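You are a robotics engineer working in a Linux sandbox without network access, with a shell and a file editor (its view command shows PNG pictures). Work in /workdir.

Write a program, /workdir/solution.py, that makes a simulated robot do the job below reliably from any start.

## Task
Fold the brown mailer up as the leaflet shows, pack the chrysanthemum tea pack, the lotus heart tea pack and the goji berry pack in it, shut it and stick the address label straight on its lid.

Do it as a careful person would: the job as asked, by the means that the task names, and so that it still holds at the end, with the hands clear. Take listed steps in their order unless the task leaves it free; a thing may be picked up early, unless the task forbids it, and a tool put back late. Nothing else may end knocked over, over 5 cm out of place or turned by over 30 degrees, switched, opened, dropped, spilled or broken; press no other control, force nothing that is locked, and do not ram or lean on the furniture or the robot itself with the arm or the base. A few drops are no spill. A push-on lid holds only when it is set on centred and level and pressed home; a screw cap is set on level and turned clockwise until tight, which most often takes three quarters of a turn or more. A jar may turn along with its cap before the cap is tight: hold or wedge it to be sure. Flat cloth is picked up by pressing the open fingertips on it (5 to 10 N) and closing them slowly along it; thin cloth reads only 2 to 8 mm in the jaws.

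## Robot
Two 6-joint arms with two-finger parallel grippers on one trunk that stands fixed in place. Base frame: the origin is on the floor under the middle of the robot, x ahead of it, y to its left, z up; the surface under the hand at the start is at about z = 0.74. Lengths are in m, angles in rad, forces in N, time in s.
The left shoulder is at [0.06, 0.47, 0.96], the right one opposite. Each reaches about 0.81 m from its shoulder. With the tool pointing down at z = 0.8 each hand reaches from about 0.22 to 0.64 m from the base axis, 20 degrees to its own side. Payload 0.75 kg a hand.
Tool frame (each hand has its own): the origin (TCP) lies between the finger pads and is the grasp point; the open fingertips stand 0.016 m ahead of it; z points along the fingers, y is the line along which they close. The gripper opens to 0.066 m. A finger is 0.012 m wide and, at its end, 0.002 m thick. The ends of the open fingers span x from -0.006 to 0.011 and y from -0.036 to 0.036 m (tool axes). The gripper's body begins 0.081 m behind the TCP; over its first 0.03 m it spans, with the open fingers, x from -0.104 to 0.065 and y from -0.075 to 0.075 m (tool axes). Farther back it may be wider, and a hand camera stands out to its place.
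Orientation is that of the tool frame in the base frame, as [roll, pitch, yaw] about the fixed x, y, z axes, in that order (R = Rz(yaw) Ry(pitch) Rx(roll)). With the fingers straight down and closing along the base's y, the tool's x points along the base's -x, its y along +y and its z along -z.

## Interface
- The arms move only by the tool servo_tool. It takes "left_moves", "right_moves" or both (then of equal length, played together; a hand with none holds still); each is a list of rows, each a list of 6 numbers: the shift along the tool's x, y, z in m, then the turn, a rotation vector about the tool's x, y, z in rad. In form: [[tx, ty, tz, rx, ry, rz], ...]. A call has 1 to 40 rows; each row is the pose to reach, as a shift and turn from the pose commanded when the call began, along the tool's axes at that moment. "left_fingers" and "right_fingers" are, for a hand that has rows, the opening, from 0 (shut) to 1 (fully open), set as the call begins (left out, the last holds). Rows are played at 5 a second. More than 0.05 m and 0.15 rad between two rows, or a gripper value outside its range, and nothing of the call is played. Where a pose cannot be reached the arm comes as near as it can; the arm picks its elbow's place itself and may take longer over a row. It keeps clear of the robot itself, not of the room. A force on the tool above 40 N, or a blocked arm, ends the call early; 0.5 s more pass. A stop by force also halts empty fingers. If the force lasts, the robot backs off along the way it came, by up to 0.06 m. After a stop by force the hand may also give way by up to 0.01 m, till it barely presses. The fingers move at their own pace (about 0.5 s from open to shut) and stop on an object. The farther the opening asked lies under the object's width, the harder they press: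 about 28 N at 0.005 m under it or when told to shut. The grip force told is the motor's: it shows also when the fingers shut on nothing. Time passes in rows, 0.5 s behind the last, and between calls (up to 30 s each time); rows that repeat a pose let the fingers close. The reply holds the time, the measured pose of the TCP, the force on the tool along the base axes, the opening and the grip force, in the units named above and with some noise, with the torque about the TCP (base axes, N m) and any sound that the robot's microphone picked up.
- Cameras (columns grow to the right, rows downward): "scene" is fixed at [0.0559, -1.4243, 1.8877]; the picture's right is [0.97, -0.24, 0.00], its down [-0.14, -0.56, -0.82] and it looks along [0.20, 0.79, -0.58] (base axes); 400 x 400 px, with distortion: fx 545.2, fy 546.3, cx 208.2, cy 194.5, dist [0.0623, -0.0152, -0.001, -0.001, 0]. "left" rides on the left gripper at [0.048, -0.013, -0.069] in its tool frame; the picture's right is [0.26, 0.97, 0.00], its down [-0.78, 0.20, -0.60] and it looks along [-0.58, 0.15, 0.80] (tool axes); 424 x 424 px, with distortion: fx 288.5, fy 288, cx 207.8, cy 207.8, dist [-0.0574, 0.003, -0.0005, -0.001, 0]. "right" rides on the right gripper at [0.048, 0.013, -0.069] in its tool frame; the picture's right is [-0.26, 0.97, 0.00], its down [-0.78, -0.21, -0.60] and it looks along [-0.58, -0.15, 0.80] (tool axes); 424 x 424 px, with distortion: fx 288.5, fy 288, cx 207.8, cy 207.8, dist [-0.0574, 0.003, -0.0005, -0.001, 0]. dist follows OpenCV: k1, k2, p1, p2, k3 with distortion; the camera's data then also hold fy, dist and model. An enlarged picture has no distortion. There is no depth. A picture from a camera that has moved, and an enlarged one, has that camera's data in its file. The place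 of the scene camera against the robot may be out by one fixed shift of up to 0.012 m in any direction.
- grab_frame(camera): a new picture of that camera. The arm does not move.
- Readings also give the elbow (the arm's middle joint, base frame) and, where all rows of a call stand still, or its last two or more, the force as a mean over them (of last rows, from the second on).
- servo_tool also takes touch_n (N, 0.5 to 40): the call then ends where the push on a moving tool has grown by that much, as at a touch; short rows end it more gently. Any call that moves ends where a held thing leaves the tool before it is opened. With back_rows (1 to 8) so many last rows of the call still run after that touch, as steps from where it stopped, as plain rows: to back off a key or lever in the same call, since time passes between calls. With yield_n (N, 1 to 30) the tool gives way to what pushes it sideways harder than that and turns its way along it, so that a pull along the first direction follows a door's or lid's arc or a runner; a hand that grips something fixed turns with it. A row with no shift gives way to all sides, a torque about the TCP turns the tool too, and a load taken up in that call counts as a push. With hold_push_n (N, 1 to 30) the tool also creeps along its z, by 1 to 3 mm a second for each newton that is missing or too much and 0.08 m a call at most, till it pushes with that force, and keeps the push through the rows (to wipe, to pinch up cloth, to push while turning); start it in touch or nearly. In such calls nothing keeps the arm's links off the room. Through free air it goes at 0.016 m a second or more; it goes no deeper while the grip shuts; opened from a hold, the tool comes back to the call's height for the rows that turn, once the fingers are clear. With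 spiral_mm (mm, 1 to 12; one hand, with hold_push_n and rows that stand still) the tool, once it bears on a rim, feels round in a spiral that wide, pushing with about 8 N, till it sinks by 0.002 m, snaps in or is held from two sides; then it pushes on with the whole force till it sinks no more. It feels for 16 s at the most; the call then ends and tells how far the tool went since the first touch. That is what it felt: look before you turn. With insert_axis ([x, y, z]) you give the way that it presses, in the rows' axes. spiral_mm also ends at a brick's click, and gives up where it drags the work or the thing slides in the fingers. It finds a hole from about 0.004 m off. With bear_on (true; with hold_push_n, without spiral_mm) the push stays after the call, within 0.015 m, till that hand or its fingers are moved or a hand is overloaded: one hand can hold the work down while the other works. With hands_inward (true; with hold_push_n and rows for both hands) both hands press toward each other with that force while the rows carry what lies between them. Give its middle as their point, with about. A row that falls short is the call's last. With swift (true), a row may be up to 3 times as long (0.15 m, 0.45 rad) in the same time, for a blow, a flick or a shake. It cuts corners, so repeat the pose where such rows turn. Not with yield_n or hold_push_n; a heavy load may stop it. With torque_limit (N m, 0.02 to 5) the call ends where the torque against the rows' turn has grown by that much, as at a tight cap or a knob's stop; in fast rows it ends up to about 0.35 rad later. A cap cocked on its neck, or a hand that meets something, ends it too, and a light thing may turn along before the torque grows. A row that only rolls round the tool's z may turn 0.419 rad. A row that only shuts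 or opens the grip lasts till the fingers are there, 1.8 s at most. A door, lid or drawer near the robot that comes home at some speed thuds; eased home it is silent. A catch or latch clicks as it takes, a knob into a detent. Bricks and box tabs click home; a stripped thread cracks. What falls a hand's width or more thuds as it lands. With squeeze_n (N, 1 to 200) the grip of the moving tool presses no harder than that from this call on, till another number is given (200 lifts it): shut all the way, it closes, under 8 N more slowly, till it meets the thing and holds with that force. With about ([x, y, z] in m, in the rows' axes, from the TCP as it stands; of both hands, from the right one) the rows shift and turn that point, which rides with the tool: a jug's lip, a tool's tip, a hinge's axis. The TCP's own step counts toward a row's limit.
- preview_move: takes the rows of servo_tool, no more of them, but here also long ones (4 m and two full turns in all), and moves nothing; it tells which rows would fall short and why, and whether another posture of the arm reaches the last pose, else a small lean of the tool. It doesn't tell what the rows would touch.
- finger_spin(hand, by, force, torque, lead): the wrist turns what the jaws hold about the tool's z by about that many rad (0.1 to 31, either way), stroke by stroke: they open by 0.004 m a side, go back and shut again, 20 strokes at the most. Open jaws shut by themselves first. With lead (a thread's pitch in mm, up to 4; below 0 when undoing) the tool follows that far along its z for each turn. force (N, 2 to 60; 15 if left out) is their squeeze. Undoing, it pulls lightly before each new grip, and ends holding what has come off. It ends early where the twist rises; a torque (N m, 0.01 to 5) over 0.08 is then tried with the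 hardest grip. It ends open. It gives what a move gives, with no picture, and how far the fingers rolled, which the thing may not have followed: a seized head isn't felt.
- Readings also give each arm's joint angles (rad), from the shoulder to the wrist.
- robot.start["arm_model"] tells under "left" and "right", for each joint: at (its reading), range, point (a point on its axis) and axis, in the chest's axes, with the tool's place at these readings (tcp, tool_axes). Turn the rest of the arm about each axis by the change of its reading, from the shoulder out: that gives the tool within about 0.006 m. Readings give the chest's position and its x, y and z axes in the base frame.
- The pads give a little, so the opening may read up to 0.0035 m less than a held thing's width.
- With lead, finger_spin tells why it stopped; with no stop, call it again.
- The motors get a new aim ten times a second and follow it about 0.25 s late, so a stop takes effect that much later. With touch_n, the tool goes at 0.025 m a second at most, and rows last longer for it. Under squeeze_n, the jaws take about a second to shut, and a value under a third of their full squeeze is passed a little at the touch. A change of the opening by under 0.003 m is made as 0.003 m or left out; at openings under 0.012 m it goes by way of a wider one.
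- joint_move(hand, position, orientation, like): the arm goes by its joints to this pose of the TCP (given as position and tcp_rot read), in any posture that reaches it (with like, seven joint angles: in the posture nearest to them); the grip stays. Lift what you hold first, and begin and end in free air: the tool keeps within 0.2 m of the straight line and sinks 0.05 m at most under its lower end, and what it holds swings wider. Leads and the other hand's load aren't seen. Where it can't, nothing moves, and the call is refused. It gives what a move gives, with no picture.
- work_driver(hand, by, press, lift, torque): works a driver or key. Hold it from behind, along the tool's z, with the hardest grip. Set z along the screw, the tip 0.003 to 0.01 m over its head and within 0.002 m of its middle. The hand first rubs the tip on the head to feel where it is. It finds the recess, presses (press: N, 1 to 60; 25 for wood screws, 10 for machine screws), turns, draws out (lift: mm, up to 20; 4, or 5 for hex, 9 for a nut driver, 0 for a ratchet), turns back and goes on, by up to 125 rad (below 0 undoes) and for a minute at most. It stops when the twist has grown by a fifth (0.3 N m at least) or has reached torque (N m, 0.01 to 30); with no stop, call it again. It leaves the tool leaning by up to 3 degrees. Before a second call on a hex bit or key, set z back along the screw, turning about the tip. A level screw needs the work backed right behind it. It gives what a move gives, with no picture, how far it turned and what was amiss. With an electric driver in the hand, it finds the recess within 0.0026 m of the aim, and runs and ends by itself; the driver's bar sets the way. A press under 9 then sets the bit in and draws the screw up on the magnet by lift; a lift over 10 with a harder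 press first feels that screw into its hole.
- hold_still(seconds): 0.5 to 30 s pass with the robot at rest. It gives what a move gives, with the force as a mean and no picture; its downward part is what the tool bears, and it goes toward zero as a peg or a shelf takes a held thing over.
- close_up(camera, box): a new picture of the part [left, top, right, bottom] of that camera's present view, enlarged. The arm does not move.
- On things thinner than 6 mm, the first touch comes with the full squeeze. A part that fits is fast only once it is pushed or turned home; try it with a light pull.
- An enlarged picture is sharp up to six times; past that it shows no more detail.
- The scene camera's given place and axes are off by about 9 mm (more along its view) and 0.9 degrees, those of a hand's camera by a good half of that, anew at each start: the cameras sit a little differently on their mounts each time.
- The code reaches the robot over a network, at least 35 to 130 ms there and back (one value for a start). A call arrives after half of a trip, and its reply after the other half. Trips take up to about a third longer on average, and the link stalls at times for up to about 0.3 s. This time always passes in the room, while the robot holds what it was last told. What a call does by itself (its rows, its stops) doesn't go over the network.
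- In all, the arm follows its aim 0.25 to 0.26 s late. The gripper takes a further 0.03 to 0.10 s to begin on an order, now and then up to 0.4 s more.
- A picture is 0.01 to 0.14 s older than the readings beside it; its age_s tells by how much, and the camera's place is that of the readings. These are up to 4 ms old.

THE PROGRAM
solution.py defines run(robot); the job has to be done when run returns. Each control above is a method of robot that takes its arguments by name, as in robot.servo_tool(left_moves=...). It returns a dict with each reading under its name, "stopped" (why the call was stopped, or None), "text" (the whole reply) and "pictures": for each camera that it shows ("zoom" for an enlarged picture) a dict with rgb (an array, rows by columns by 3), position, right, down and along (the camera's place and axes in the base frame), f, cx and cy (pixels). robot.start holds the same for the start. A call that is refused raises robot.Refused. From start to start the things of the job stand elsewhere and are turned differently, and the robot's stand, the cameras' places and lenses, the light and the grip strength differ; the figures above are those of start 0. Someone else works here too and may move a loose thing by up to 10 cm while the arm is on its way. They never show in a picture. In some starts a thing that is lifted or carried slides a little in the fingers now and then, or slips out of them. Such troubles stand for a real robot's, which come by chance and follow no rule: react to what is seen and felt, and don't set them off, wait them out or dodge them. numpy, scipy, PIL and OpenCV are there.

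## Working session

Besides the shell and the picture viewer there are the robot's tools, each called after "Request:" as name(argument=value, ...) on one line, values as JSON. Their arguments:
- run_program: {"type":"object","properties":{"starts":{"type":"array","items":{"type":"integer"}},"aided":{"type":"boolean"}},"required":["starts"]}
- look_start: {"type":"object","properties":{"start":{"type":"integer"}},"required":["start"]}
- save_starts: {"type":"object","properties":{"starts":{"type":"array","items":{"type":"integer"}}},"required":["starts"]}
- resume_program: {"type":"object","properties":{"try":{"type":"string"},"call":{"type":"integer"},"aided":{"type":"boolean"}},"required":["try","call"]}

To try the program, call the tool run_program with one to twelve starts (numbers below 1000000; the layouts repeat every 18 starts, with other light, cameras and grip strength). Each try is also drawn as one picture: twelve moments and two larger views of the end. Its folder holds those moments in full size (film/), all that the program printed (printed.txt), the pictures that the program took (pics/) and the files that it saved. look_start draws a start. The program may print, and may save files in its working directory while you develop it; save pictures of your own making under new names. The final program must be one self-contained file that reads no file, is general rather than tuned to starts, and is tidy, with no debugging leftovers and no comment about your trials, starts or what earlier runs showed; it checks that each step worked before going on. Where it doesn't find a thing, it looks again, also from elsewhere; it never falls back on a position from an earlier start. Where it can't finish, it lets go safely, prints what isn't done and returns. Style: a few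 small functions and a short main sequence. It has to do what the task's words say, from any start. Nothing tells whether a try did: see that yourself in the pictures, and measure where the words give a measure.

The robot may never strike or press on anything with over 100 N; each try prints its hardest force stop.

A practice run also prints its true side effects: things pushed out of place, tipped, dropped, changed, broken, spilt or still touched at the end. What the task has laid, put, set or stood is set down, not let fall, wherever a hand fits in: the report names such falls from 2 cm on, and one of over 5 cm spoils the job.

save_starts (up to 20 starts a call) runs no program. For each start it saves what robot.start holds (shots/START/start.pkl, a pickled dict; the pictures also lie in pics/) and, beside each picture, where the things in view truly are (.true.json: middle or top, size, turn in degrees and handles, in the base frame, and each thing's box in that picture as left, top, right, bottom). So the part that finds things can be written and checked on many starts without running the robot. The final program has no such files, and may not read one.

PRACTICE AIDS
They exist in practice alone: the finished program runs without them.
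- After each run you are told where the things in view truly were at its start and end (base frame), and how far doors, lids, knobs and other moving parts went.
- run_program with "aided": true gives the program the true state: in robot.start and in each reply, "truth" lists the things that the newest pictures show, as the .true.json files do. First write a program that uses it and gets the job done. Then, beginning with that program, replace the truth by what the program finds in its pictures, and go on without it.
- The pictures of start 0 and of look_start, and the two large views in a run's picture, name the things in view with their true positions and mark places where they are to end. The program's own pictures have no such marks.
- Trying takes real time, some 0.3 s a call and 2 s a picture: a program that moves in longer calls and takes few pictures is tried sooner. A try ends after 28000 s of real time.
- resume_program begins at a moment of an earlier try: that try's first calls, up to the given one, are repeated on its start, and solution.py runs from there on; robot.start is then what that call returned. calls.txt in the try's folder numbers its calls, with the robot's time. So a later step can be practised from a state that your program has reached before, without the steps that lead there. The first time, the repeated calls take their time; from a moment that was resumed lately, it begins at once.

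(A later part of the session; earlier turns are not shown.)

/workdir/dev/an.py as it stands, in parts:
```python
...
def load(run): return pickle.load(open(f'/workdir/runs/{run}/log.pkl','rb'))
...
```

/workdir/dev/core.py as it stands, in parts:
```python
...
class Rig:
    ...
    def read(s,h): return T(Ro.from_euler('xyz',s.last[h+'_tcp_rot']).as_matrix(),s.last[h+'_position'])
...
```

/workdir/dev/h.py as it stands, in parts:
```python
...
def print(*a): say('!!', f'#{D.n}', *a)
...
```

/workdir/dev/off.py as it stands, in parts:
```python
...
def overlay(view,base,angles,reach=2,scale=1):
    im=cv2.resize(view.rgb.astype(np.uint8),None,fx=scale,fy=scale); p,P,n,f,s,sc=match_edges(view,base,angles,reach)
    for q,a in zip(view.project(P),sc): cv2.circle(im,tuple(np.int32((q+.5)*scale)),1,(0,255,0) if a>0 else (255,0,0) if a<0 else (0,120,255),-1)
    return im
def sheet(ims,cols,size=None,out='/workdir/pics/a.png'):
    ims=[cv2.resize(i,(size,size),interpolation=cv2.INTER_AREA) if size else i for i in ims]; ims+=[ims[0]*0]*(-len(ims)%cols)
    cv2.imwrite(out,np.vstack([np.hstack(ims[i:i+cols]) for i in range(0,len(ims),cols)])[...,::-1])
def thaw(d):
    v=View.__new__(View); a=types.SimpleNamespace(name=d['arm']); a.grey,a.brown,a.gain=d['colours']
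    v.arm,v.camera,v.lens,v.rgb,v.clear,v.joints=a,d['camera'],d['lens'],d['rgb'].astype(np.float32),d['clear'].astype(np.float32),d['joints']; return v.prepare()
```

```bash
cd /workdir && cat src/c_track.py src/d_find.py
```

```text
# ---------------------------------------------------------------- pictures

def sample(picture, pixels):
    pixels = pixels.astype(np.float32)
    return cv2.remap(picture, pixels[..., 0], pixels[..., 1], cv2.INTER_LINEAR, borderMode=cv2.BORDER_CONSTANT)


def blur(picture, sigma):
    return cv2.GaussianBlur(picture, (0, 0), sigma)


def hand_parts(opening):
    """Corners (m, tool frame) of convex pieces that make up a hand: the two fingers first."""
    def corners(*ranges):
        return np.array(list(itertools.product(*ranges))) / 1000

    half = opening / 2
    fingers = [np.vstack([corners((-2, 8), (k * half, k * (half + 2)), (15.5,)),
                          corners((-23, 19), (k * (half + 5), k * (half + 27)), (-42,))]) for k in (1, -1)]
    return fingers + [corners((-28, 25), (-75, 75), (-111, -60)), corners((-40, 35), (-38, 38), (-215, -111)),
                      corners((-104, -28), (-24, 24), (-135, -85)), corners((25, 66), (-28, 28), (-95, -66))]


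class View:
    """A hand camera's picture without distortion, the camera's pose, and where the hands don't hide the scene."""

    def __init__(self, arm):
        shot = arm.rig.call('grab_frame', camera=arm.name)['pictures'][arm.name]
        self.arm, self.joints = arm, arm.joints()
        self.camera = arm.actual() @ arm.mount
        self.lens = np.array([[shot['f'], 0, shot['cx']], [0, shot.get('fy', shot['f']), shot['cy']], [0, 0, 1]])
        self.rgb = cv2.undistort(shot['rgb'], self.lens, np.array(shot.get('dist', [0.] * 5))).astype(np.float32)
        self.layers = None
        clear = np.zeros(self.rgb.shape[:2], np.float32)
        clear[2:-2, 2:-2] = 1
        for hand, count in ((arm, 2), (arm.other, None)):
            for part in hand_parts(hand.opening())[:count]:
                pixels = self.project(apply(hand.actual(), part))
                if abs(pixels).max() < 5000:
                    cv2.fillConvexPoly(clear, cv2.convexHull(np.int32(pixels)), 0)
        self.clear = cv2.erode(clear, np.ones((5, 5)))

    def project(self, points):
        """Pixels of points in the base frame; those behind the camera come far outside the picture."""
        local = apply(inv(self.camera), points) @ self.lens.T
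        return np.where(local[..., 2:] > 0.02, local[..., :2] / np.maximum(local[..., 2:], 0.02), -1e4)

    def balanced(self):
        """Red, green and blue with the camera's colour cast and gain taken out."""
        return np.moveaxis(np.minimum(blur(self.rgb, 0.6) / self.arm.grey, 255), 2, 0) * self.arm.gain

    def prepare(self):
        """Sets the layers: how brown a pixel is (grey 0, card 1), its log brightness, and whether it tells anything."""
        red, green, blue = self.balanced()
        brown = (red - blue) / ((blur(red, 2.5) + 12) * self.arm.brown)
        self.layers = np.dstack([np.clip(brown, -0.2, 1.4), np.log(green + 15), self.clear]).astype(np.float32)
        return self

    def slopes(self, points, normals):
        """How far each point's picture moves along its normal (px) for a shift of the point (m, base axes)."""
        local = apply(inv(self.camera), points)
        scaled = normals * np.diag(self.lens)[:2] / local[:, 2:]
        return np.c_[scaled, -(scaled * local[:, :2]).sum(1) / local[:, 2]] @ self.camera[:3, :3].T

    def camera_slopes(self, points, slopes):
        """The same for a twist of the camera."""
        return -np.c_[slopes @ self.camera[:3, :3], np.cross(points - self.camera[:3, 3], slopes) @ self.camera[:3, :3]]


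def learn_colours(arm, views):
    """Learns how the grey table and the brown card look to an arm's camera."""
    pixels = np.concatenate([view.rgb[view.clear > 0][::7] for view in views])
    pixels = pixels[(pixels.max(1) > 45) & (pixels.max(1) < 250)] + 5
    coolness = pixels[:, 2] / pixels[:, 0]
    card, grey = np.percentile(coolness, [8, 85])
    for _ in range(8):
        cool = coolness > (card + grey) / 2
        card, grey = np.median(coolness[~cool]), np.median(coolness[cool])
    cast = np.median(pixels[cool] / pixels[cool, :1], axis=0)
    arm.grey, arm.brown, arm.gain = cast / cast.max(), 1 - card / grey, 190 / np.median(pixels[~cool, 0])


def seen_edges(view, frames, angles):
    """The mailer's edge points in view: panel, place, pixel, normal in the picture, and whether card lies behind."""
    eye = view.camera[:3, 3]
    backward = inv(frames)
    eyes = backward[:, :3, :3] @ eye + backward[:, :3, 3]
    sight = eyes[EDGE_PANEL] - EDGE_POINT
    inside_seen = sight[:, 2] > CARD / 2
    bent = np.array([0] + [abs(angles.get(name, 0)) for name in NAMES[1:]])[EDGE_CREASE] > 30
    keep = (EDGE_CREASE == 0) | (bent & ~inside_seen)
    local = EDGE_POINT + CARD * np.outer(inside_seen != ((sight * EDGE_OUT).sum(1) > 0), UP)
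    panel, local, out = EDGE_PANEL[keep], local[keep], EDGE_OUT[keep]
    axes = frames[panel, :3, :3]
    points = np.einsum('nij,nj->ni', axes, local) + frames[panel, :3, 3]
    out, along = np.einsum('nij,nj->ni', axes, out), np.einsum('nij,nj->ni', axes, np.cross(out, UP))
    across = np.cross(along, points - eye)
    across *= np.sign((across * out).sum(1, keepdims=True)) / norm(across, axis=1, keepdims=True)
    pixels = view.project(points)
    tangents = view.project(points + 0.001 * along) - pixels
    normals = tangents[:, ::-1] * [1, -1] / (norm(tangents, axis=1, keepdims=True) + 1e-9)
    normals *= np.sign(((view.project(points + 0.001 * across) - pixels) * normals).sum(1, keepdims=True))
    rays = (points + 0.003 * across - eye) @ backward[:, :3, :3].transpose(0, 2, 1)
    share = (CARD / 2 - eyes[:, 2:]) / (rays[..., 2] + 1e-12)
    hit = (panel_at(eyes[:, None] + share[..., None] * rays) == np.arange(len(NAMES))[:, None]) & (share > 0)
    depth = (CARD / 2 - backward[:, 2, :3] @ points.T - backward[:, 2, 3:]) * np.sign(eyes[:, 2:])
    backed, keep = hit.any(0), (pixels > 0).all(1) & (pixels < len(view.rgb)).all(1) & ~(hit & (depth > 0.0017)).any(0)
    points += axes[:, :, 2] * (backed * (CARD / 2 - local[:, 2]))[:, None]
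    return panel[keep], points[keep], view.project(points[keep]), normals[keep], backed[keep]


def match_edges(view, base, angles, reach):
    """Looks up to reach px across each edge. Gives panels, places, normals, offsets, strengths and scores."""
    frames = base @ np.array(list(folded(angles).values()))
    panel, points, pixels, normals, backed = seen_edges(view, frames, angles)
    if not len(panel):
        return panel, points, normals, np.zeros(0), np.zeros(0), np.zeros(0)
    offsets = np.arange(-np.ceil(reach) - 4, np.ceil(reach) + 4.1)
    brown, light, clear = np.moveaxis(sample(view.layers, pixels[:, None] + normals[:, None] * offsets[:, None]), 2, 0)
    within, beyond = brown[:, :-6], brown[:, 6:]
    drop = (brown[:, 2:-4] - brown[:, 4:-2]) * np.clip(2.2 - 3 * beyond, 0, 1) / 0.25
    step = abs(light[:, 2:-4] - light[:, 4:-2]) * np.clip(3 * beyond - 0.6, 0, 1) / 0.2
    response = np.maximum(np.where(backed[:, None], step, drop), 0) * np.clip(3 * within - 0.6, 0, 1) * clear[:, 3:-3]
    offsets = offsets[3:-3]
    rating = response / (response + 0.5) * np.exp(-0.5 * (offsets / reach) ** 2)
    rows, best = np.arange(len(panel)), rating[:, 1:-1].argmax(1) + 1
    before, peak, after = (response[rows, best + k] for k in (-1, 0, 1))
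    found = offsets[best] + np.clip(0.5 * (before - after) / np.minimum(before - 2 * peak + after, -1e-3), -1, 1)
    middle = len(offsets) // 2
    telling = (clear[:, middle + 3] > 0.5) & (light[:, [middle, middle + 6]].max(1) > np.log(42))
    strength = rating[rows, best] * np.where(backed, 0.6, 1) * telling
    return panel, points, normals, found, strength, strength - np.where(backed, 0.2, 0.35) * telling


def rate_fit(views, base, angles, reach):
    return np.concatenate([match_edges(view, base, angles, reach)[-1] for view in views])


def refine_fit(views, base, angles, spread, camera_spread, reaches):
    """Fits the mailer's place, its creases and the cameras' poses to the edges in the views.

    spread and camera_spread tell how far each may be off: x, y, yaw and the creases; a twist for each camera.
    Gives the place, the angles and the information matrix; the views' cameras are corrected in place.
    """
    spread = np.r_[spread, np.tile(camera_spread, len(views))]
    total, own = np.zeros(len(spread)), len(NAMES) + 2
    for reach in reaches:
        frames, slopes, offsets, strengths = folded(angles), [], [], []
        lines = [(base[:3, 3], UP)] + [(apply(base @ frames[name], point), (base @ frames[name])[:3, :3] @ axis)
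                                       for name in NAMES[1:] for point, axis in [crease_line(name)]]
        centres, axes = np.array(lines).transpose(1, 0, 2)
        for i, view in enumerate(views):
            panel, points, normals, found, strength, _ = match_edges(view, base, angles, reach)
            shift, rows = view.slopes(points, normals), np.zeros((len(panel), len(spread)))
            rows[:, :2] = shift[:, :2]
            rows[:, 2:own] = (np.cross(axes, points[:, None] - centres) * shift[:, None]).sum(2)
            rows[:, 3:own] *= CARRIES[panel]
            rows[:, own + 6 * i:own + 6 * i + 6] = view.camera_slopes(points, shift)
            slopes.append(rows), offsets.append(found), strengths.append(strength)
        slopes, offsets, strengths = np.vstack(slopes), np.concatenate(offsets), np.concatenate(strengths)
        change = np.zeros(len(spread))
        for width in (reach / 1.5, reach / 3, reach / 3):
            weights = strengths ** 2 / (1 + ((offsets - slopes @ change) / width) ** 2) ** 2
            information = slopes.T @ (slopes * weights[:, None]) + np.diag(spread ** -2.)
            change = np.linalg.solve(information, slopes.T @ (weights * offsets) - total / spread ** 2)
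        total += change
        base = shifted(base, [*change[:2], 0]) @ pose(turn(UP, change[2]))
        angles = {name: angles.get(name, 0) + more for name, more in zip(NAMES[1:], degrees(change[3:own]))}
        for view, twist in zip(views, change[own:].reshape(-1, 6)):
            view.camera = view.camera @ from_twist(twist)
    return base, angles, information


class Mailer:
    """What is known of the mailer: its place and the angles of its creases."""

    def __init__(self, rig, place):
        self.rig, self.place, self.angles = rig, place, dict.fromkeys(NAMES[1:], 0.)
        self.play = dict.fromkeys(NAMES[1:], 0.5)

    def __getitem__(self, name):
        return self.angles[name]

    def know(self, angles, play):
        """Takes these angles as given, and notes by how many degrees they may change from one look to the next."""
        self.angles.update(angles)
        self.play.update(dict.fromkeys(angles, play))

    def squared(self):
        return on_table(*self.place[:2, 3])

    def park(self, *arms):
        """Flies the hands, or both, to where they are clear of the mailer and their cameras see it."""
        goals = {arm: [arm.at(self.squared(), [-100, 170, 200], -0.2, 0.25, 135)] for arm in arms or self.rig.arms}
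        self.rig.fly(goals, opening=FULL_OPENING, squeeze_n=200)

    def fly_in(self, arm, goal, opening):
        """Flies a hand to a pose by way of its parking place, where it has room to turn."""
        parked = arm.at(self.squared(), [-100, 170, 200], 0, 0, 0)
        arm.fly(shifted(goal, apply(parked, TIP) - apply(goal, TIP)), goal, opening=opening)

    def views(self, arms, second):
        """Pictures from the parked hands, and if wanted from a second place beside the mailer."""
        views = []
        if second:
            self.rig.fly({arm: [arm.at(self.squared(), [5, 250, 160], 0, 0, 80)] for arm in arms})
            views += [View(arm).prepare() for arm in arms]
            self.park(*arms)
        return views + [View(arm).prepare() for arm in arms]

    def fit(self, views, places, guesses):
        """The best fit from all these places and guessed angles: how well it fits, the place and the angles."""
        starts = [(place, {**self.angles, **dict(zip(guesses, angles))})
                  for place in places for angles in itertools.product(*guesses.values())]
        starts.sort(key=lambda start: -rate_fit(views, *start, 6).sum())
        spread = np.r_[0.01, 0.01, 0.1, radians([8 if name in guesses else self.play[name] for name in NAMES[1:]])]
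        fits = []
        for start in starts[:10]:
            own = [copy.copy(view) for view in views]
            place, angles, _ = refine_fit(own, *start, spread, [0.001] * 3 + [0.004] * 3, [9, 7, 5, 4, 3, 2, 2])
            scores = rate_fit(own, place, angles, 2)
            fits.append((scores.sum(), scores.sum() / max(50, np.count_nonzero(scores)), place, angles))
        return max(fits, key=lambda fit: fit[0])[1:]

    def look(self, *arms, guesses={}):
        """Brings the place and the angles up to date. guesses holds likely angles for creases that were worked on."""
        arms = arms or self.rig.arms
        self.park(*arms)
        views = self.views(arms, bool(guesses))
        quality, place, angles = self.fit(views, [self.place], guesses)
        if quality < 0.12:
            views += self.views(arms, not guesses)
            steps = np.arange(-0.1, 0.11, 0.02)
            places = [self.place @ pose(turn(UP, yaw), [x, y, 0]) for x in steps for y in steps for yaw in steps * 5]
            likely = {name: (angles[0], angles[-1]) for name, angles in list(guesses.items())[:1]}
            quality, place, angles = self.fit(views, [self.fit(views, places, likely)[1]], guesses)
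        if quality < 0.08:
            raise Trouble('the mailer is not to be made out')
        self.place, self.angles = place, angles
        return place


# ---------------------------------------------------------------- finding things

PACKS = {'chrysanthemum': lambda red, green, blue: np.minimum(red, green) - blue,
         'lotus heart': lambda red, green, blue: 1.3 * (green - np.maximum(red, blue)),
         'goji berry': lambda red, green, blue: red - np.maximum(green, blue)}
PACK_HEIGHT, BOARD_HEIGHT, FEEDER_HEIGHT = 17, 8, 75
LABEL_ON_LID = pose(origin=[0, -0.02, 0.066])


def grid(half, cell):
    """u and v (mm) over a square round the origin."""
    steps = np.arange(-int(half / cell), int(half / cell) + 1) * cell
    return np.meshgrid(steps, steps)


def find_pattern(views, layer, pattern, frame, reach, yaws, cell):
    """Finds a flat thing in the plane of a frame, up to reach mm from its origin and turned by one of the yaws.

    layer gives a picture for each view. pattern is the thing's half size and a function of u and v that gives
    templates, which are above 0 where that picture is to be bright and below 0 where dark. All of them have to fit.
    Gives the thing's frame and the contrast found.
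    """
    size, templates = pattern
    u, v = grid(reach + size, cell)
    points = apply(frame, np.dstack([u, v, 0 * u]) / 1000)
    total, count = np.zeros(u.shape, np.float32), np.zeros(u.shape, np.float32)
    for view in views:
        pixels = view.project(points)
        clear = sample(view.clear, pixels)
        total, count = total + clear * sample(np.float32(layer(view)), pixels), count + clear

    def match(template):
        contrast = 0
        for sign in (1, -1):
            part = np.float32(np.maximum(sign * template, 0) / np.maximum(sign * template, 0).sum())
            share = cv2.matchTemplate(np.minimum(count, 1), part, cv2.TM_CCORR)
            contrast += sign * cv2.matchTemplate(total / np.maximum(count, 1), part, cv2.TM_CCORR) / np.maximum(share, 0.05)
        return contrast * np.clip(share / 0.6, 0, 1)

    u, v = grid(size, cell)
    best = (-np.inf, frame)
    for yaw in yaws:
        axes = turn(UP, radians(yaw))
        contrasts = [match(template) for template in templates(axes[0, 0] * u + axes[1, 0] * v, axes[0, 1] * u + axes[1, 1] * v)]
        _, peak, _, corner = cv2.minMaxLoc(np.minimum(np.mean(contrasts, 0), 2 * np.min(contrasts, 0)))
        if peak > best[0]:
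            shift = (np.array(corner) - (len(contrasts[0]) - 1) / 2) * cell / 1000
            best = (peak, frame @ pose(axes, [*shift, 0]))
    return best[1], best[0]


def oblong(u, v, half_u, half_v):
    """1 inside an oblong round the origin and 0 outside, with a soft border."""
    return np.clip(0.5 + np.minimum(half_u - abs(u), half_v - abs(v)) / 2, 0, 1)


def blank_pattern(u, v):
    card = np.float32(panel_at(np.dstack([u, v]) / 1000) >= 0)
    return [2 * card - cv2.dilate(card, np.ones((15, 15)))]


def pack_pattern(u, v):
    return [2 * oblong(u, v, 45, 22.5) - oblong(u, v, 50, 27.5) - 2 * oblong(u, v, 38, 16.5) + oblong(u, v, 33, 11.5)]


def feeder_pattern(u, v):
    whole = (2 * oblong(u, v, 42.5, 30) - oblong(u - 30, v, 55, 45)) * (u > -9)
    return [whole * part for part in ((v > 12) & (u < 38), (v < -12) & (u < 38), (abs(v) < 26) & (u > 15))]


def label_pattern(u, v):
    return [2 * oblong(u, v, 42.5, 30) - oblong(u, v, 48.5, 36) - oblong(u, v, 37.5, 25)]


def search(views, layer, pattern, frame, reach, swing):
    """find_pattern, coarsely over the whole reach and swing, then finely."""
    rough, _ = find_pattern(views, layer, pattern, frame, reach, np.arange(-swing, swing + 1, 6), 3)
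    return find_pattern(views, layer, pattern, rough, 6, np.arange(-6, 6.1, 0.5), 1)


def find_pack(views, name, frame, reach):
    """The frame on the top of a pack that lies in the plane of the frame, or None."""
    def layer(view):
        colours = view.balanced()
        return np.clip(PACKS[name](*colours) / (colours.max(0) + 15), 0, 1)

    top, contrast = search(views, layer, (58, pack_pattern), frame, reach, 90)
    return top if contrast > 0.17 else None


def find_loose_label(views, frame, reach):
    """The frame of the label, if it shows against the brown lid near this frame, or None."""
    label, contrast = search(views, lambda view: np.log(view.balanced()[2] + 20), (62, label_pattern), frame, reach, 24)
    return label if contrast > 0.17 else None


def find_label(views, frame, reach):
    """The frame of the label on its feeder, with u away from its free end, or None."""
    def layer(view):
        return np.log(view.rgb.min(2) + 20)

    label, contrast = search(views, layer, (98, feeder_pattern), frame, reach, 180)
    return label if contrast > 0.5 else None


# ---------------------------------------------------------------- calibration

CALIBRATION_POSES = [((300, 140, 280), -150, 68, 180), ((340, 170, 170), -140, 45, 180), ((380, 170, 170), -160, 45, 90),
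                     ((290, 290, 150), -90, 48, 120), ((350, 130, 190), -80, 80, 150), ((330, 150, 180), 10, 52, 30)]


def fit_mount(arm, views):
    """The camera's pose on the hand, from the outline of the open fingers, and its information matrix."""
    view, shares, lines = copy.copy(views[0]), np.linspace(0.12, 0.9, 10)[:, None], []
    picture = blur(np.mean([view.rgb.mean(2) for view in views], 0).astype(np.float32), 0.7)
    for k in (1, -1):
        y = k * arm.opening() / 2000
        for start, way in (([0.008, y + k * 0.002], [0.00693, k * 0.01547, -0.035]), ([0.008, y], [-0.0098, 0, 0]),
                           ([-0.0018, y], [-0.01456, k * 0.00404, -0.04])):
            lines.append((np.r_[start, TIP[2]] + shares * way, np.array([0.003, y + k * 0.003, 0])))
    points, twist = np.vstack([line for line, _ in lines]), np.zeros(6)
    prior = np.diag(np.array([0.005] * 3 + [0.012] * 3) ** -2.)
    for reach in (45, 30, 20, 12, 6, 4, 3):
        view.camera, normals = arm.mount @ from_twist(twist), []
        for line, middle in lines:
            ends = view.project(line[[0, -1]])
            normal = unit((ends[1] - ends[0])[::-1] * [1, -1])
            normals += [normal * np.sign(normal @ (ends[0] - view.project(middle)))] * len(line)
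        pixels, normals, offsets = view.project(points), np.array(normals), np.arange(-reach, reach + 0.1, 0.25)
        profile = sample(picture, pixels[:, None] + normals[:, None] * offsets[:, None])
        rise = (profile[:, 8:] - profile[:, :-8]) * (profile[:, :-8] < 90)
        found, usable = offsets[4:-4][rise.argmax(1)], (rise.max(1) > 15) & (pixels > 3).all(1) & (pixels < len(picture) - 4).all(1)
        slopes, change = view.camera_slopes(points, view.slopes(points, normals)), np.zeros(6)
        for _ in range(5):
            weights = usable / (1 + ((found - slopes @ change) * 5 / reach) ** 2) / (1 + reach / 5) ** 2
            information = slopes.T @ (slopes * weights[:, None])
            change = np.linalg.solve(information + prior, slopes.T @ (weights * found) - prior @ twist)
        twist += change
    return arm.mount @ from_twist(twist), information


def fit_camera(view, blank):
    """The camera's pose against the flat blank and its information matrix, or None if the outline doesn't fit."""
    steps, trials = np.arange(-0.12, 0.121, 0.03), []
    for twist in itertools.product([0], [0], [0], steps, steps, steps[2::2][:3]):
        trials.append(copy.copy(view))
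        trials[-1].camera = view.camera @ from_twist(np.array(twist))
    trials.sort(key=lambda trial: -rate_fit([trial], blank, {}, 9).sum())
    fits = []
    for trial in trials[:4]:
        information = refine_fit([trial], blank, {}, np.full(len(NAMES) + 2, 1e-6), [0.012] * 3 + [0.06] * 3,
                                 [14, 12, 10, 8, 6, 4, 3, 2, 2])[2]
        fits.append((rate_fit([trial], blank, {}, 1.5), inv(blank) @ trial.camera, information[-6:, -6:]))
    scores, camera, information = max(fits, key=lambda fit: fit[0].sum())
    return (camera, information) if (scores > 0).sum() > max(45, 2 * (scores < 0).sum()) else None


def solve_calibration(arms, views, mounts, blank):
    """Sets each arm's joint offsets and camera mount so that all views agree on the blank, and gives its place."""
    fits = [(view, *fit) for view in views for fit in [fit_camera(view, blank)] if fit]
    if any(sum(view.arm is arm for view, _, _ in fits) < 2 for arm in arms):
        return None

    def unpack(x):
        own = dict(zip(arms, x[3:].reshape(2, 12)))
        return blank @ pose(turn(UP, x[2]), [*x[:2], 0]), {arm: (own[arm][:6], arm.mount @ from_twist(own[arm][6:])) for arm in arms}

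    def errors(x):
        place, own = unpack(x)
        cameras = [inv(camera) @ inv(place) @ view.arm.forward(view.joints + own[view.arm][0]) @ own[view.arm][1]
                   for view, camera, _ in fits]
        return np.array([to_twist(error) for error in cameras + [inv(mounts[arm][0]) @ own[arm][1] for arm in arms]])

    weights = np.array([inv(0.15 * inv(information) + np.diag([2e-7] * 3 + [2e-6] * 3)) for _, _, information in fits]
                       + [mounts[arm][1] for arm in arms])
    prior = np.diag(np.r_[0.05, 0.05, 0.2, np.tile([15, 5, 8, 25, 40, 20, 5, 5, 5, 12, 12, 12], 2) / 1000] ** -2.)
    x = np.zeros(27)
    for iteration in range(7):
        error = errors(x)
        slopes = np.stack([errors(x + 1e-5 * step) - error for step in np.eye(27)], 2) / 1e-5
        misfit = np.einsum('ni,nij,nj->n', error, weights, error) * (iteration > 1)
        weighted = slopes.transpose(0, 2, 1) @ weights / (1 + misfit / 15)[:, None, None]
        x -= np.linalg.solve(prior + (weighted @ slopes).sum(0), prior @ x + np.einsum('nki,ni->k', weighted, error))
    place, own = unpack(x)
    for arm in arms:
        arm.offsets, arm.mount = own[arm]
    return place


def calibrate(rig):
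    """Looks at the blank from several poses, finds it, and learns from it where the hands and cameras truly are."""
    views = []
    for lift in (0, 40):
        for place, azimuth, dip, across in CALIBRATION_POSES:
            rig.fly({arm: [tool_at(on_table(0, 0), np.multiply(place, [1, arm.side, 1]) + lift * UP,
                                   heading(arm.side * azimuth, dip), heading(arm.side * across), np.zeros(3))]
                     for arm in rig.arms}, opening=FULL_OPENING)
            rig.wait(0.5)
            views += [View(arm) for arm in rig.arms]
        mounts = {}
        for arm in rig.arms:
            own = [view for view in views if view.arm is arm]
            learn_colours(arm, own)
            mounts[arm] = fit_mount(arm, [view.prepare() for view in own])
        blank, contrast = find_pattern(views, lambda view: np.clip(view.layers[..., 0], 0, 1) * (view.rgb[..., 0] > 45),
                                       (345, blank_pattern), on_table(0.33, 0), 250, range(-180, 180, 3), 5)
        place = solve_calibration(rig.arms, views, mounts, blank) if contrast > 0.2 else None
        if place is not None:
            return Mailer(rig, place)
    raise Trouble('the flat mailer was not found')
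```

```bash
cd /workdir && cat dev/h.py; cat lg.sh mk.sh; awk '$1>="#530" && $1<="#566"' runs/072_start3/trace.txt | head -60
```

```text
# ======== development harness (appended to the program) ========
import pickle, os, glob, traceback, inspect, time, builtins
np.set_printoptions(precision=1, suppress=True, linewidth=250)
class D:
    f = open('log.txt', 'w'); n = 0; truth = {}; stamp = {}; fix = np.eye(4); done = {}; count = {}; target = None; path = []; rig = None; box = None
    trace = open('trace.txt', 'w'); fmax = 0; looks = []
def say(*a): builtins.print(*a, file=D.f, flush=True)
def print(*a): say('!!', f'#{D.n}', *a)
def short(n): return ''.join(w[0] for w in n.split()).upper() if ' ' in n else n
TN = {'front wall': 'front', 'back wall': 'back', 'lid': 'lid', 'tuck flap': 'tuck'}
for a_ in ('left', 'right'): TN.update({f'{a_} {k}': f'{a_} {v}' for k, v in {'front ear': 'front ear', 'back ear': 'back ear', 'outer wall': 'outer', 'wall top': 'top', 'inner wall': 'inner', 'lid wing': 'wing'}.items()})
def true_box():
    m = D.truth.get('brown mailer'); return m and D.fix @ on_table(*m['centre'][:2], m['yaw'] + 90)
def true_angles(since): return {TN[n[13:]]: t['now'] for n, t in D.truth.items() if 'now' in t and n[13:] in TN and D.stamp[n] >= since}
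def rel(a, b): t = to_twist(inv(a) @ b); return f'[{t[0]*1000:.0f} {t[1]*1000:.0f} {degrees(t[5]):.0f}]'
def true_frame(name):
    for n, t in D.truth.items():
        if n.startswith(name): return D.fix @ pose(turn(UP, radians(t['yaw'])), t['centre'])
_call = Rig.call
def call(s, name, **k):
    if D.target: return s.reply
    D.rig = s; D.n += 1; r = _call(s, name, **k)
    if 'out of reach' in r.get('text', ''): say('  reach:', [l for l in r['text'].splitlines() if 'out of reach' in l][0][:230])
    for t in r.get('truth') or []: D.truth[t['name']] = t; D.stamp[t['name']] = D.n
    if 'left_position' in r and D.box is not None:
        who = [x.function for x in inspect.stack(0)[1:9] if x.function not in ('play', 'go', 'fly', '<lambda>', 'wrapped', 'skipping')][:2]; o = ''
        for a in s.arms:
            if f'{a.name}_moves' in k or name == 'hold_still' and a.push.any():
                o += f" {a.name[0]}{(apply(inv(D.box.place) @ a.actual(), TIP)*1000).round().astype(int)} F{a.reading('ft_force').round().astype(int)} w{a.opening():.0f}"
        if o:
            b = true_box(); an = true_angles(D.n); old = getattr(D, 'an', {}); D.an = {**old, **an}; m = D.truth.get('brown mailer')
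            if b is not None and D.stamp['brown mailer'] == D.n: o += ' box' + rel(D.box.place, b) + (f" tilt{m['tilt']:.0f}" if m['tilt'] else '')
            builtins.print(' '.join(f"{D.n} {'<'.join(who)}{o} {' '.join(f'{short(n)}={v:.0f}' for n, v in an.items() if abs(v - old.get(n, 0)) > 1.5)} {r.get('heard') or ''} {r.get('stopped') or ''}".split()), file=D.trace, flush=True)
        D.fmax = max(D.fmax, *[norm(a.reading('ft_force')) for a in s.arms])
    return r
Rig.call = call
def skipping(f):
    def skipping(s, *a, **k): return (s.place if isinstance(s, Mailer) else None) if D.target else f(s, *a, **k)
    return skipping
for c_, n_ in ((Rig, 'go'), (Rig, 'fly'), (Rig, 'play'), (Arm, 'bear'), (Arm, 'trim'), (Arm, 'crease')): setattr(c_, n_, skipping(getattr(c_, n_)))
def freeze(v): return dict(arm=v.arm.name, camera=v.camera, lens=v.lens, rgb=v.rgb.astype(np.uint8), clear=v.clear.astype(bool), colours=[getattr(v.arm, k, None) for k in ('grey', 'brown', 'gain')], joints=v.joints)
_fit = Mailer.fit
def fit(s, views, *a, **k):
    D.views = views; r = _fit(s, views, *a, **k); D.quality = r[0]; return r
Mailer.fit = fit
_look = Mailer.look
def look(s, *arms, **k):
    if D.target: return s.place
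    before = dict(place=s.place, angles=dict(s.angles), play=dict(s.play), guesses=k.get('guesses', {})); t0 = time.process_time()
    try: return _look(s, *arms, **k)
    finally:
        since = D.n - len(D.views) + 1; b = true_box(); T = true_angles(since)
        pickle.dump(dict(before, views=[freeze(v) for v in D.views], true=(b, T), fit=(s.place, s.angles), what=D.path[-1:]), open(f'look_{D.n:04d}.pkl', 'wb'))
        o = ' '.join(f"{short(n)}={v:.0f}" + (f'/{T[n]:.0f}' if n in T else '') for n, v in s.angles.items() if n in before['guesses'] or abs(v - T.get(n, v)) > 7)
        say(f"  #{D.n} q{D.quality:.2f} mv{rel(before['place'], s.place)} err{rel(b, s.place) if b is not None else ''} {o} F{D.fmax:.0f}" + (f' cpu{time.process_time()-t0:.0f}' if time.process_time() - t0 > 6 else '')); D.fmax = 0
Mailer.look = look
def state():
    return dict(arms=[{k: v for k, v in a.__dict__.items() if k not in ('rig', 'other')} for a in D.rig.arms], box=D.box and {k: v for k, v in D.box.__dict__.items() if k != 'rig'}, fix=D.fix, n=D.n, done=D.done, truth=D.truth, stamp=D.stamp, clock=D.rig.reply['clock'], pos=D.rig.reply['left_position'] + D.rig.reply['right_position'])
def restore(rig):
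    S = copy.deepcopy(D.saved); D.rig = rig
    for a, d in zip(rig.arms, S['arms']): a.__dict__.update(d)
    if D.box is None: D.box = Mailer(rig, None)
    D.box.__dict__.update(S['box']); D.fix, D.n, D.truth, D.stamp = S['fix'], S['n'], S['truth'], S['stamp']
def stage(name):
    f = globals()[name]
    def wrapped(*a, **k):
        label = a[1] if name == 'achieve' else name
        if name == 'achieve' and D.path and D.path[-1][0].startswith('*'): return f(*a, **k)
        key = tuple(D.path) + (label,); D.count[key] = D.count.get(key, 0) + 1; D.path.append(('*' * (name == 'achieve') + label, D.count[key])); here = tuple(D.path)
        try:
            if D.target:
                if name == 'calibrate': restore(a[0]); return D.box
                if here == D.target: D.target = None; restore(D.rig)
                elif here != D.target[:len(here)]: return D.done.get(here)
            if not D.target and D.box is not None and not any(p[0].startswith('*') for p in D.path[:-1]):
                if D.last != D.n: D.rig.wait(0.5); D.last = D.n; pickle.dump(dict(state(), path=here), open(f'mark_{D.n:04d}.pkl', 'wb'))
                say(f"{'.' * (len(D.path) - 1)}{label} @{D.n} t{D.rig.reply['clock']:.0f}")
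                if label == STOP: raise Trouble('dev stop')
            r = f(*a, **k)
            if name == 'calibrate':
                D.box = r; b = true_box()
                if b is not None: D.fix = r.place @ inv(b); say('cal', rel(b, r.place), 'at', r.place[:2, 3] * 1000, round(yaw_of(r.place)), *[(x.offsets * 1000).round().astype(int) for x in D.rig.arms])
                return r
            if name == 'survey_packs': say('  packs', *[rel(true_frame(n), t) for n, t in r.items() if true_frame(n) is not None])
            if name == 'survey_label' and true_frame('address') is not None: say('  label', r is not None and rel(true_frame('address') @ pose(turn(UP, np.pi / 2)), r))
            D.done[here] = r; return r
        finally: D.path.pop()
    globals()[name] = wrapped
D.last = -1; STOP = None
for n_ in 'calibrate survey_packs survey_label move_blank lift_lid fold_front fold_back fold_side unclamp carry_box fold_wings pack_teas shut stick_label achieve'.split():
    if n_ in globals(): stage(n_)
def keep_views(name):
    f = globals()[name]
    def wrapped(views, *a):
        r = f(views, *a); pickle.dump(dict(views=[freeze(v) for v in views], args=a, result=r, truth=D.truth, fix=D.fix), open(f'{name}_{D.n:04d}.pkl', 'wb')); return r
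    globals()[name] = wrapped
for n_ in ('find_pack', 'find_label'): keep_views(n_)
_run = run
def run(robot):
    if robot.start['clock'] > 0:
        for p in sorted(glob.glob('/workdir/runs/*_start%s/mark_*.pkl' % os.getcwd().split('start')[-1].split('_')[0]), reverse=True):
            S = pickle.load(open(p, 'rb'))
            if 'path' in S and abs(S['clock'] - robot.start['clock']) < 0.3 and norm(np.array(S['pos']) - np.array(list(robot.start['left_position']) + list(robot.start['right_position']))) < 0.004:
                D.saved, D.target, D.done = S, S['path'], S['done']; D.last = S['n']; say('resume', p[14:], S['path'][-1]); break
        else: return say('no mark')
    try: _run(robot)
    except Exception: say(traceback.format_exc())
    say('end t', D.rig.reply['clock'], 'calls', D.n)
_pib = packs_in_box
def packs_in_box(box, names):
    r = _pib(box, names); b = true_box()
    if not D.target: say('  inbox', {k[:4]: round(v) for k, v in r.items()}, 'true', *[n[:4] + rel(b, true_frame(n)) + f'z{true_frame(n)[2, 3] * 1000 - 740:.0f}' for n in names if true_frame(n) is not None and b is not None])
    return r
_prise = prise
def prise(*a):
    r = _prise(*a)
    if not D.target: say('  prise', 'held' if r else 'slip')
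    return r
_search = search
def search(views, layer, pattern, frame, reach, swing):
    r = _search(views, layer, pattern, frame, reach, swing)
    if pattern[1] is label_pattern:
        pickle.dump(dict(views=[freeze(v) for v in views], frame=frame, result=r, truth=D.truth, fix=D.fix), open(f'label_{D.n:04d}.pkl', 'wb'))
        t = true_frame('address'); b = true_box(); say(f'  #{D.n} label c{r[1]:.2f} seen', rel(frame, r[0]), 'true', t is not None and rel(frame, t @ pose(turn(UP, np.pi / 2))) + f'z{t[2, 3] * 1000 - 740:.0f}')
    return r
#!/bin/bash
# lg.sh RUN [from-pattern] : compact logs; plain looks are dropped unless odd
for d in /workdir/runs/$1_start*; do echo "== ${d##*start}"; python3 - $d/log.txt "$2" <<'P'
import sys,re
L=open(sys.argv[1]).read().splitlines(); on=not sys.argv[2]; out=''
for l in L:
    if sys.argv[2] and re.search(sys.argv[2],l): on=True
    if not on and not l.startswith('!!'): continue
    if re.match(r'\w+ @',l) or l.startswith('cal '): continue
    m=re.match(r'  #(\d+) q(\S+) mv\[(.*?)\] err(?:\[(.*?)\])? (.*) F(\d+)(.*)',l)
    if m:
        n,q,mv,er,a,F,c=m.groups(); big=lambda s,k:s and max(abs(int(x)) for x in s.split())>k
        t=(f' q{q}' if float(q)<.2 else '')+(f' mv[{mv}]' if big(mv,9) else '')+(f' err[{er}]' if big(er,3) else '')+(' '+a if a else '')+(f' F{F}' if int(F)>33 else '')+c
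        if t: out+=f' #{n}{t};'
    elif l.startswith('  '): out+=l[1:]
    else: out+='\n'+re.sub(r' t\d+$','',l).replace(' the ',' ').replace(' (the readings are from after stop); commanded pose is now measured one','')[:200]
print(out.strip().replace('-0','0'))
P
done
#!/bin/bash
# mk.sh [stop label] : dev build;  mk.sh final : the program alone
cd /workdir
if [ "$1" = final ]; then cat src/*.py > solution.py; else cat src/*.py dev/h.py > solution.py; [ -n "$1" ] && echo "STOP = '$1'" >> solution.py; [ -n "$2" ] && cat $2 >> solution.py; fi
python3 -m py_compile solution.py && python3 -m pyflakes solution.py 2>/dev/null | head; true
```

```bash
cd /workdir && for s in 3 13; do echo == $s; grep -n "shut\|tuck" runs/072_start$s/log.txt | head; done; awk '$1>=520 && $1<=566' runs/072_start3/trace.txt | cut -c1-170
```

```text
== 3
78:shut @516 t858
80:.fold the tuck flap @520 t864
82:  #540 q0.22 mv[2 -1 -0] err[1 -2 -1] tuck=58/56 F26
83:.shut the lid @541 t901
84:  #562 q-0.09 mv[0 0 0] err[126 126 -43] lid=-2/92 tuck=58/88 F25 cpu46
85:!! #564 Stopped: the mailer is not to be made out. Not done: shut the lid, stick the label on.
== 13
76:shut @524 t869
78:.fold the tuck flap @528 t874
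80:  #547 q0.24 mv[1 -1 -0] err[1 -1 -1] tuck=56/55 F22
81:.shut the lid @548 t911
82:  #569 q-0.07 mv[0 0 -0] err[131 114 -42] lid=-2/91 tuck=56/88 F22 cpu42
83:!! #571 Stopped: the mailer is not to be made out. Not done: shut the lid, stick the label on.
521 fly_in<hold_down r[ 1 -133 107] F[-4 -2 1] w0 box[-0 0 1]
522 touch_down<hold_down r[ 8 -94 77] F[-3 -2 1] w0 box[-0 0 1]
523 touch_down<hold_down r[ 8 -93 68] F[-3 -1 10] w0 box[-0 0 1]
524 bear<touch_down r[ 8 -93 68] F[-2 1 14] w0 box[-0 0 1]
525 bear<touch_down r[ 8 -93 68] F[ 1 3 20] w0 box[-0 0 1] RT=93 RI=86
526 bear<touch_down r[ 8 -93 68] F[ 0 4 20] w0 box[-0 0 1]
527 park<look l[-103 171 201] F[0 5 0] w66 box[-0 0 1]
529 fold_tuck<fold l[ 60 130 228] F[-5 2 1] w36 box[0 1 0]
530 fold_tuck<fold l[ 59 63 228] F[-4 3 1] w36 box[0 1 0]
531 grip<take_card l[ 59 62 228] F[-4 5 1] w2 box[0 1 0] lid=1
532 fold_tuck<fold l[ 13 61 173] F[-3 7 4] w2 box[1 1 0] tuck=99
533 wait<fold_tuck r[ 9 -93 68] F[ 1 0 26] w0 box[1 1 0]
534 fold_tuck<fold l[ 14 62 197] F[-1 3 0] w2 box[1 1 0] tuck=68
535 fold_tuck<fold l[ 15 158 198] F[ 4 -2 -4] w36 box[1 1 0]
536 park<look l[-102 171 199] F[ 0 0 -3] w66 box[1 1 0] tuck=56
537 views<look l[ 4 251 160] F[-4 3 0] w66 box[1 1 0]
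539 park<views l[-100 169 200] F[ 4 -5 0] w66 box[1 1 0]
541 wait<shut r[ 7 -91 68] F[ 1 3 24] w0 box[-1 2 1]
542 push_lid<close l[ 88 110 180] F[-7 4 -1] w0 box[-1 2 1]
543 push_lid<close l[ 80 12 161] F[-9 8 -1] w0 box[-1 2 1]
544 push_lid<close l[-15 10 125] F[ 7 -5 0] w0 box[-1 2 1] lid=52
545 wait<push_lid r[ 7 -91 68] F[ 0 3 25] w0 box[-1 2 1]
546 push_lid<close l[ 14 1 189] F[-1 2 -4] w0 box[-1 2 1] back=91 lid=28
547 tuck_in<close l[-21 0 185] F[ 4 -8 0] w66 box[-1 2 1]
548 tuck_in<close l[-57 -2 70] F[ 4 -1 4] w66 box[-1 2 1] lid=87 tuck=92
549 bear<tuck_in l[-58 -1 65] F[ 2 -2 7] w66 box[-1 2 1] lid=91 tuck=88
550 bear<tuck_in l[-58 -1 65] F[ 5 -4 13] w66 box[-1 2 1]
551 wait<tuck_in l[-58 -1 64] F[ 4 -6 15] w66 r[ 7 -91 68] F[ 0 3 24] w0 box[-1 2 1]
552 close<achieve r[ 0 -126 103] F[ 4 15 -14] w0 box[-5 -47 -1] tilt11
553 rise<close l[-65 -2 125] F[ 0 1 -4] w66 box[4 -57 -2] tilt14
554 park<look l[-100 167 201] F[ 2 -4 0] w66 r[-100 -173 201] F[ 3 3 -1] w66 box[-27 -166 -4] tilt62
555 views<look l[ 2 250 161] F[-4 4 -1] w66 r[ 7 -249 161] F[-4 -3 -1] w66 box[-7 -177 43]
558 park<views l[-100 171 200] F[ 2 -4 0] w66 r[ -96 -172 199] F[4 4 2] w66 box[-7 -177 43] LW=89
563 back_off<run l[-102 171 202] F[ 0 0 -1] w66 box[-7 -177 43]
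564 back_off<run r[ -99 -172 200] F[1 2 0] w66 box[-7 -177 43]
```

```bash
cd /workdir && sed -n 1,40p runs/072_start10/log.txt | cut -c1-200; awk '$1>=88 && $1<=120' runs/072_start10/trace.txt | cut -c1-170
```

```text
cal [11 1 0] at [299.2 100.5] -11 [ 17   4  -3 -30 -65  -4] [ 14   8  -6 -61 -36   0]
survey_packs @27 t33
  packs [-2 -2 179] [-3 -2 179] [-1 -3 179]
survey_label @34 t44
  label [-2 -2 -2]
lift_lid @44 t58
.lift the lid @44 t58
  #47 q0.25 mv[1 -1 -0] err[1 -1 -0]  F6
  #61 q0.26 mv[-2 9 -1] err[-1 1 -1]  F16
  #69 q0.22 mv[-1 -1 0] err[-2 -0 -0]  F21
  prise held
  #84 q0.22 mv[0 1 -0] err[-2 1 -0] back=1/0 F25
  prise held
  #97 q0.19 mv[0 0 -0] err[-1 0 -0] back=43/42 F26
fold_front @100 t160
.lift the front wall @100 t160
!! #105 lift the front wall: the jaws did not shut on the card
  #117 q0.09 mv[-4 1 1] err[-1 -1 -1] front=52 back=33/20 F7 cpu15
.fold the front wall @118 t204
  #130 q0.09 mv[0 1 0] err[-1 1 -1] front=52/0 back=31/20 F27 cpu8
  reach: right hand out of reach, approached as far as the arm can: row 17 (row 17: the arm would meet the robot's body; short by 0.008 m and 0.122 rad)
!! #132 fold the front wall: a pose was out of reach
  #143 q0.25 mv[-1 -0 0] err[-2 1 -0] front=53/0 F28
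  #151 q0.29 mv[-0 -1 0] err[-3 -0 -0] front=53/0 F26
  reach: right hand out of reach, approached as far as the arm can: row 17 (row 17: the arm would meet the robot's body; short by 0.007 m and 0.105 rad)
!! #153 fold the front wall: a pose was out of reach
  #166 q0.26 mv[-3 4 0] err[-2 -0 -0] front=56/0 F26
  #174 q0.30 mv[0 -1 -0] err[-1 0 -0] front=56/0 F29
  reach: right hand out of reach, approached as far as the arm can: row 18 (row 18: the arm would meet the robot's body; short by 0.01 m and 0.14 rad)
!! #176 fold the front wall: a pose was out of reach
  #187 q0.26 mv[0 0 -0] err[-2 0 -0] front=56/0 F28
!! #191 Stopped: could not fold the front wall. Not done: fold the mailer, pack the teas, shut the lid, stick the label on.
end t 317.2 calls 191
88 prise<prise r[199 -89 53] F[13 1 -2] w51 box[1 -0 0] back=11 lid=9
89 prise<prise r[ 17 -88 171] F[6 3 0] w50 box[1 -0 0] back=93 RW=4
90 wait<prise l[-43 13 5] F[ 0 0 22] w0 r[ 16 -89 171] F[ 5 3 -1] w50 box[1 -0 0]
91 prise<prise r[212 -92 180] F[-9 -5 -2] w50 box[1 -0 0] back=42 RW=1 lid=0
92 strokes<achieve r[ 164 -210 182] F[7 3 0] w50 box[1 -0 0]
93 park<look r[ -95 -171 203] F[2 4 0] w66 box[1 -0 0]
94 views<look r[ 10 -250 161] F[-3 -2 -1] w66 box[1 -0 0]
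96 park<views r[ -97 -172 199] F[2 5 0] w66 box[1 -0 0]
98 rise<leave l[-43 15 105] F[ 0 0 -4] w0 box[1 1 0]
99 park<leave l[-103 166 201] F[ 3 -4 -1] w66 box[1 1 0]
101 lift_front<lift l[118 34 127] F[-5 3 1] w0 box[1 1 0]
102 lift_front<lift l[139 33 10] F[-4 4 3] w0 box[3 1 0] tilt9 back=13
103 lift_front<lift r[-83 -26 140] F[-1 -4 1] w66 box[3 1 0] tilt9
104 lift_front<lift r[-42 -26 102] F[-1 -2 2] w66 box[3 1 0] tilt9
105 grip<take_card r[-41 -26 102] F[ 0 -4 0] w0 box[3 1 0] tilt9
106 back_off<achieve l[140 33 9] F[-1 1 2] w10 box[-0 1 0] tilt9
107 back_off<achieve l[131 60 61] F[ 4 -4 -3] w10 box[-3 3 1] back=20
108 rise<back_off l[130 60 136] F[ 0 0 -2] w10 box[-3 3 1]
109 back_off<achieve r[-41 -24 102] F[0 1 1] w10 box[-3 3 1]
110 back_off<achieve r[-67 -39 154] F[ 1 6 -2] w10 box[-3 3 1]
111 rise<back_off r[-69 -40 174] F[ 1 0 -4] w10 box[-3 3 1]
112 park<look r[ -97 -172 198] F[1 4 0] w66 box[-3 3 1]
113 views<look r[ 11 -249 160] F[-3 -3 0] w66 box[-3 3 1]
115 park<views r[ -96 -174 200] F[3 5 1] w66 box[-3 3 1]
119 fly_in<hold_down l[ 20 19 110] F[-3 4 0] w0 box[1 1 1]
120 touch_down<hold_down l[30 20 16] F[-3 3 3] w0 box[1 1 1]
```

```bash
cd /workdir && cat dev/off.py; ls runs/072_start10 | head -50; ls runs/072_start10/film; python3 - <<'P'
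import pickle
for n in ('0044','0100','0118'):
    S=pickle.load(open(f'runs/072_start10/mark_{n}.pkl','rb')); print(n,S['box']['place'][:2,3], S['fix'][:2,3])
    if n=='0100':
        for k,t in S['truth'].items():
            if 'centre' in t: print(k,t['centre'],t.get('size'),t.get('yaw'))
P
```

```text
"""offline helpers: load the src modules, rebuild views from logs"""
import glob,pickle,sys,time,types
exec(''.join(open(f).read() for f in sorted(glob.glob('/workdir/src/*.py'))))
np.set_printoptions(precision=2,suppress=True,linewidth=220)
class FakeRig:
    def call(s,name,**k): return s.next
def fake_arm(name,reply):
    r=FakeRig(); r.reply=reply; r.next=None; return Arm(r,name,1 if name=='left' else -1)
def fake_rig(reply):
    r=FakeRig(); r.reply=reply; r.next=None; r.arms=r.left,r.right=Arm(r,'left',1),Arm(r,'right',-1); r.left.other,r.right.other=r.right,r.left; return r
def fake_view(arm,reply,pic):
    arm.rig.reply=reply; arm.rig.next={'pictures':{arm.name:pic}}; return View(arm)
def overlay(view,base,angles,reach=2,scale=1):
    im=cv2.resize(view.rgb.astype(np.uint8),None,fx=scale,fy=scale); p,P,n,f,s,sc=match_edges(view,base,angles,reach)
    for q,a in zip(view.project(P),sc): cv2.circle(im,tuple(np.int32((q+.5)*scale)),1,(0,255,0) if a>0 else (255,0,0) if a<0 else (0,120,255),-1)
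    return im
def sheet(ims,cols,size=None,out='/workdir/pics/a.png'):
    ims=[cv2.resize(i,(size,size),interpolation=cv2.INTER_AREA) if size else i for i in ims]; ims+=[ims[0]*0]*(-len(ims)%cols)
    cv2.imwrite(out,np.vstack([np.hstack(ims[i:i+cols]) for i in range(0,len(ims),cols)])[...,::-1])
def thaw(d):
    v=View.__new__(View); a=types.SimpleNamespace(name=d['arm']); a.grey,a.brown,a.gain=d['colours']
    v.arm,v.camera,v.lens,v.rgb,v.clear,v.joints=a,d['camera'],d['lens'],d['rgb'].astype(np.float32),d['clear'].astype(np.float32),d['joints']; return v.prepare()
calls.txt
film
film.png
find_label_0040.pkl
find_label_0043.pkl
find_pack_0033.pkl
log.txt
look_0047.pkl
look_0061.pkl
look_0069.pkl
look_0084.pkl
look_0097.pkl
look_0117.pkl
look_0130.pkl
look_0143.pkl
look_0151.pkl
look_0166.pkl
look_0174.pkl
look_0187.pkl
mark_0027.pkl
mark_0034.pkl
mark_0044.pkl
mark_0100.pkl
mark_0118.pkl
pics
printed.txt
solution.py
trace.txt
00_0s.png
01_17s.png
02_39s.png
03_66s.png
04_87s.png
05_109s.png
06_130s.png
07_159s.png
08_187s.png
09_242s.png
10_283s.png
11_317s.png
0044 [0.2991768  0.10050854] [ 0.01139397 -0.00210259]
0100 [0.30177995 0.01283325] [ 0.01139397 -0.00210259]
brown mailer [0.291, 0.015, 0.741] [0.196, 0.118, 0.003] -91.0
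chrysanthemum tea pack [0.497, 0.476, 0.756] [0.09, 0.045, 0.017] 108.0
lotus heart tea pack [0.411, 0.454, 0.756] [0.09, 0.045, 0.017] 101.0
goji berry pack [0.326, 0.432, 0.756] [0.09, 0.045, 0.017] 107.0
brown mailer right outer wall [0.288, -0.116, 0.742] None None
brown mailer right back ear [0.371, -0.108, 0.762] None None
brown mailer right wall top [0.287, -0.152, 0.742] None None
brown mailer back wall [0.375, 0.013, 0.763] None None
brown mailer right front ear [0.198, -0.104, 0.742] None None
brown mailer right inner wall [0.287, -0.187, 0.742] None None
brown mailer front wall [0.2, 0.017, 0.742] None None
brown mailer right lid wing [0.439, -0.101, 0.824] None None
brown mailer lid [0.441, 0.012, 0.823] None None
brown mailer left outer wall [0.294, 0.146, 0.742] None None
brown mailer left back ear [0.376, 0.134, 0.762] None None
brown mailer left front ear [0.204, 0.138, 0.742] None None
brown mailer left wall top [0.295, 0.182, 0.742] None None
label feeder [0.371, -0.315, 0.777] [0.12, 0.118, 0.075] -97.0
address label [0.33, -0.31, 0.815] [0.06, 0.085, 0.0] -97.0
brown mailer left inner wall [0.296, 0.217, 0.742] None None
brown mailer left lid wing [0.444, 0.123, 0.824] None None
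tea board [0.411, 0.454, 0.744] [0.15, 0.27, 0.008] 105.0
orange t-shirt [0.587, -0.458, 0.772] None None
brown mailer tuck flap [0.506, 0.009, 0.881] None None
0118 [0.29743    0.01443155] [ 0.01139397 -0.00210259]
```

```bash
cd /workdir && python3 - <<'P'
exec(open('dev/off.py').read())
L=pickle.load(open('runs/072_start10/look_0117.pkl','rb'))
ims=[overlay(thaw(v),*L['fit']) for v in L['views']]
f=[cv2.resize(cv2.imread(f'runs/072_start10/film/{n}.png')[...,::-1],(424,424)) for n in ('07_159s','08_187s')]
print(len(ims), L['true'][1])
sheet(f+ims,3,424)
P
```

```text
3 {'right top': 0.2, 'back': 19.5, 'right front ear': 0.0, 'right inner': -0.0, 'right wing': 1.4, 'lid': -0.5, 'left outer': 0.0, 'left back ear': -0.0, 'left top': 0.3, 'left wing': 0.0, 'tuck': -0.2}
```

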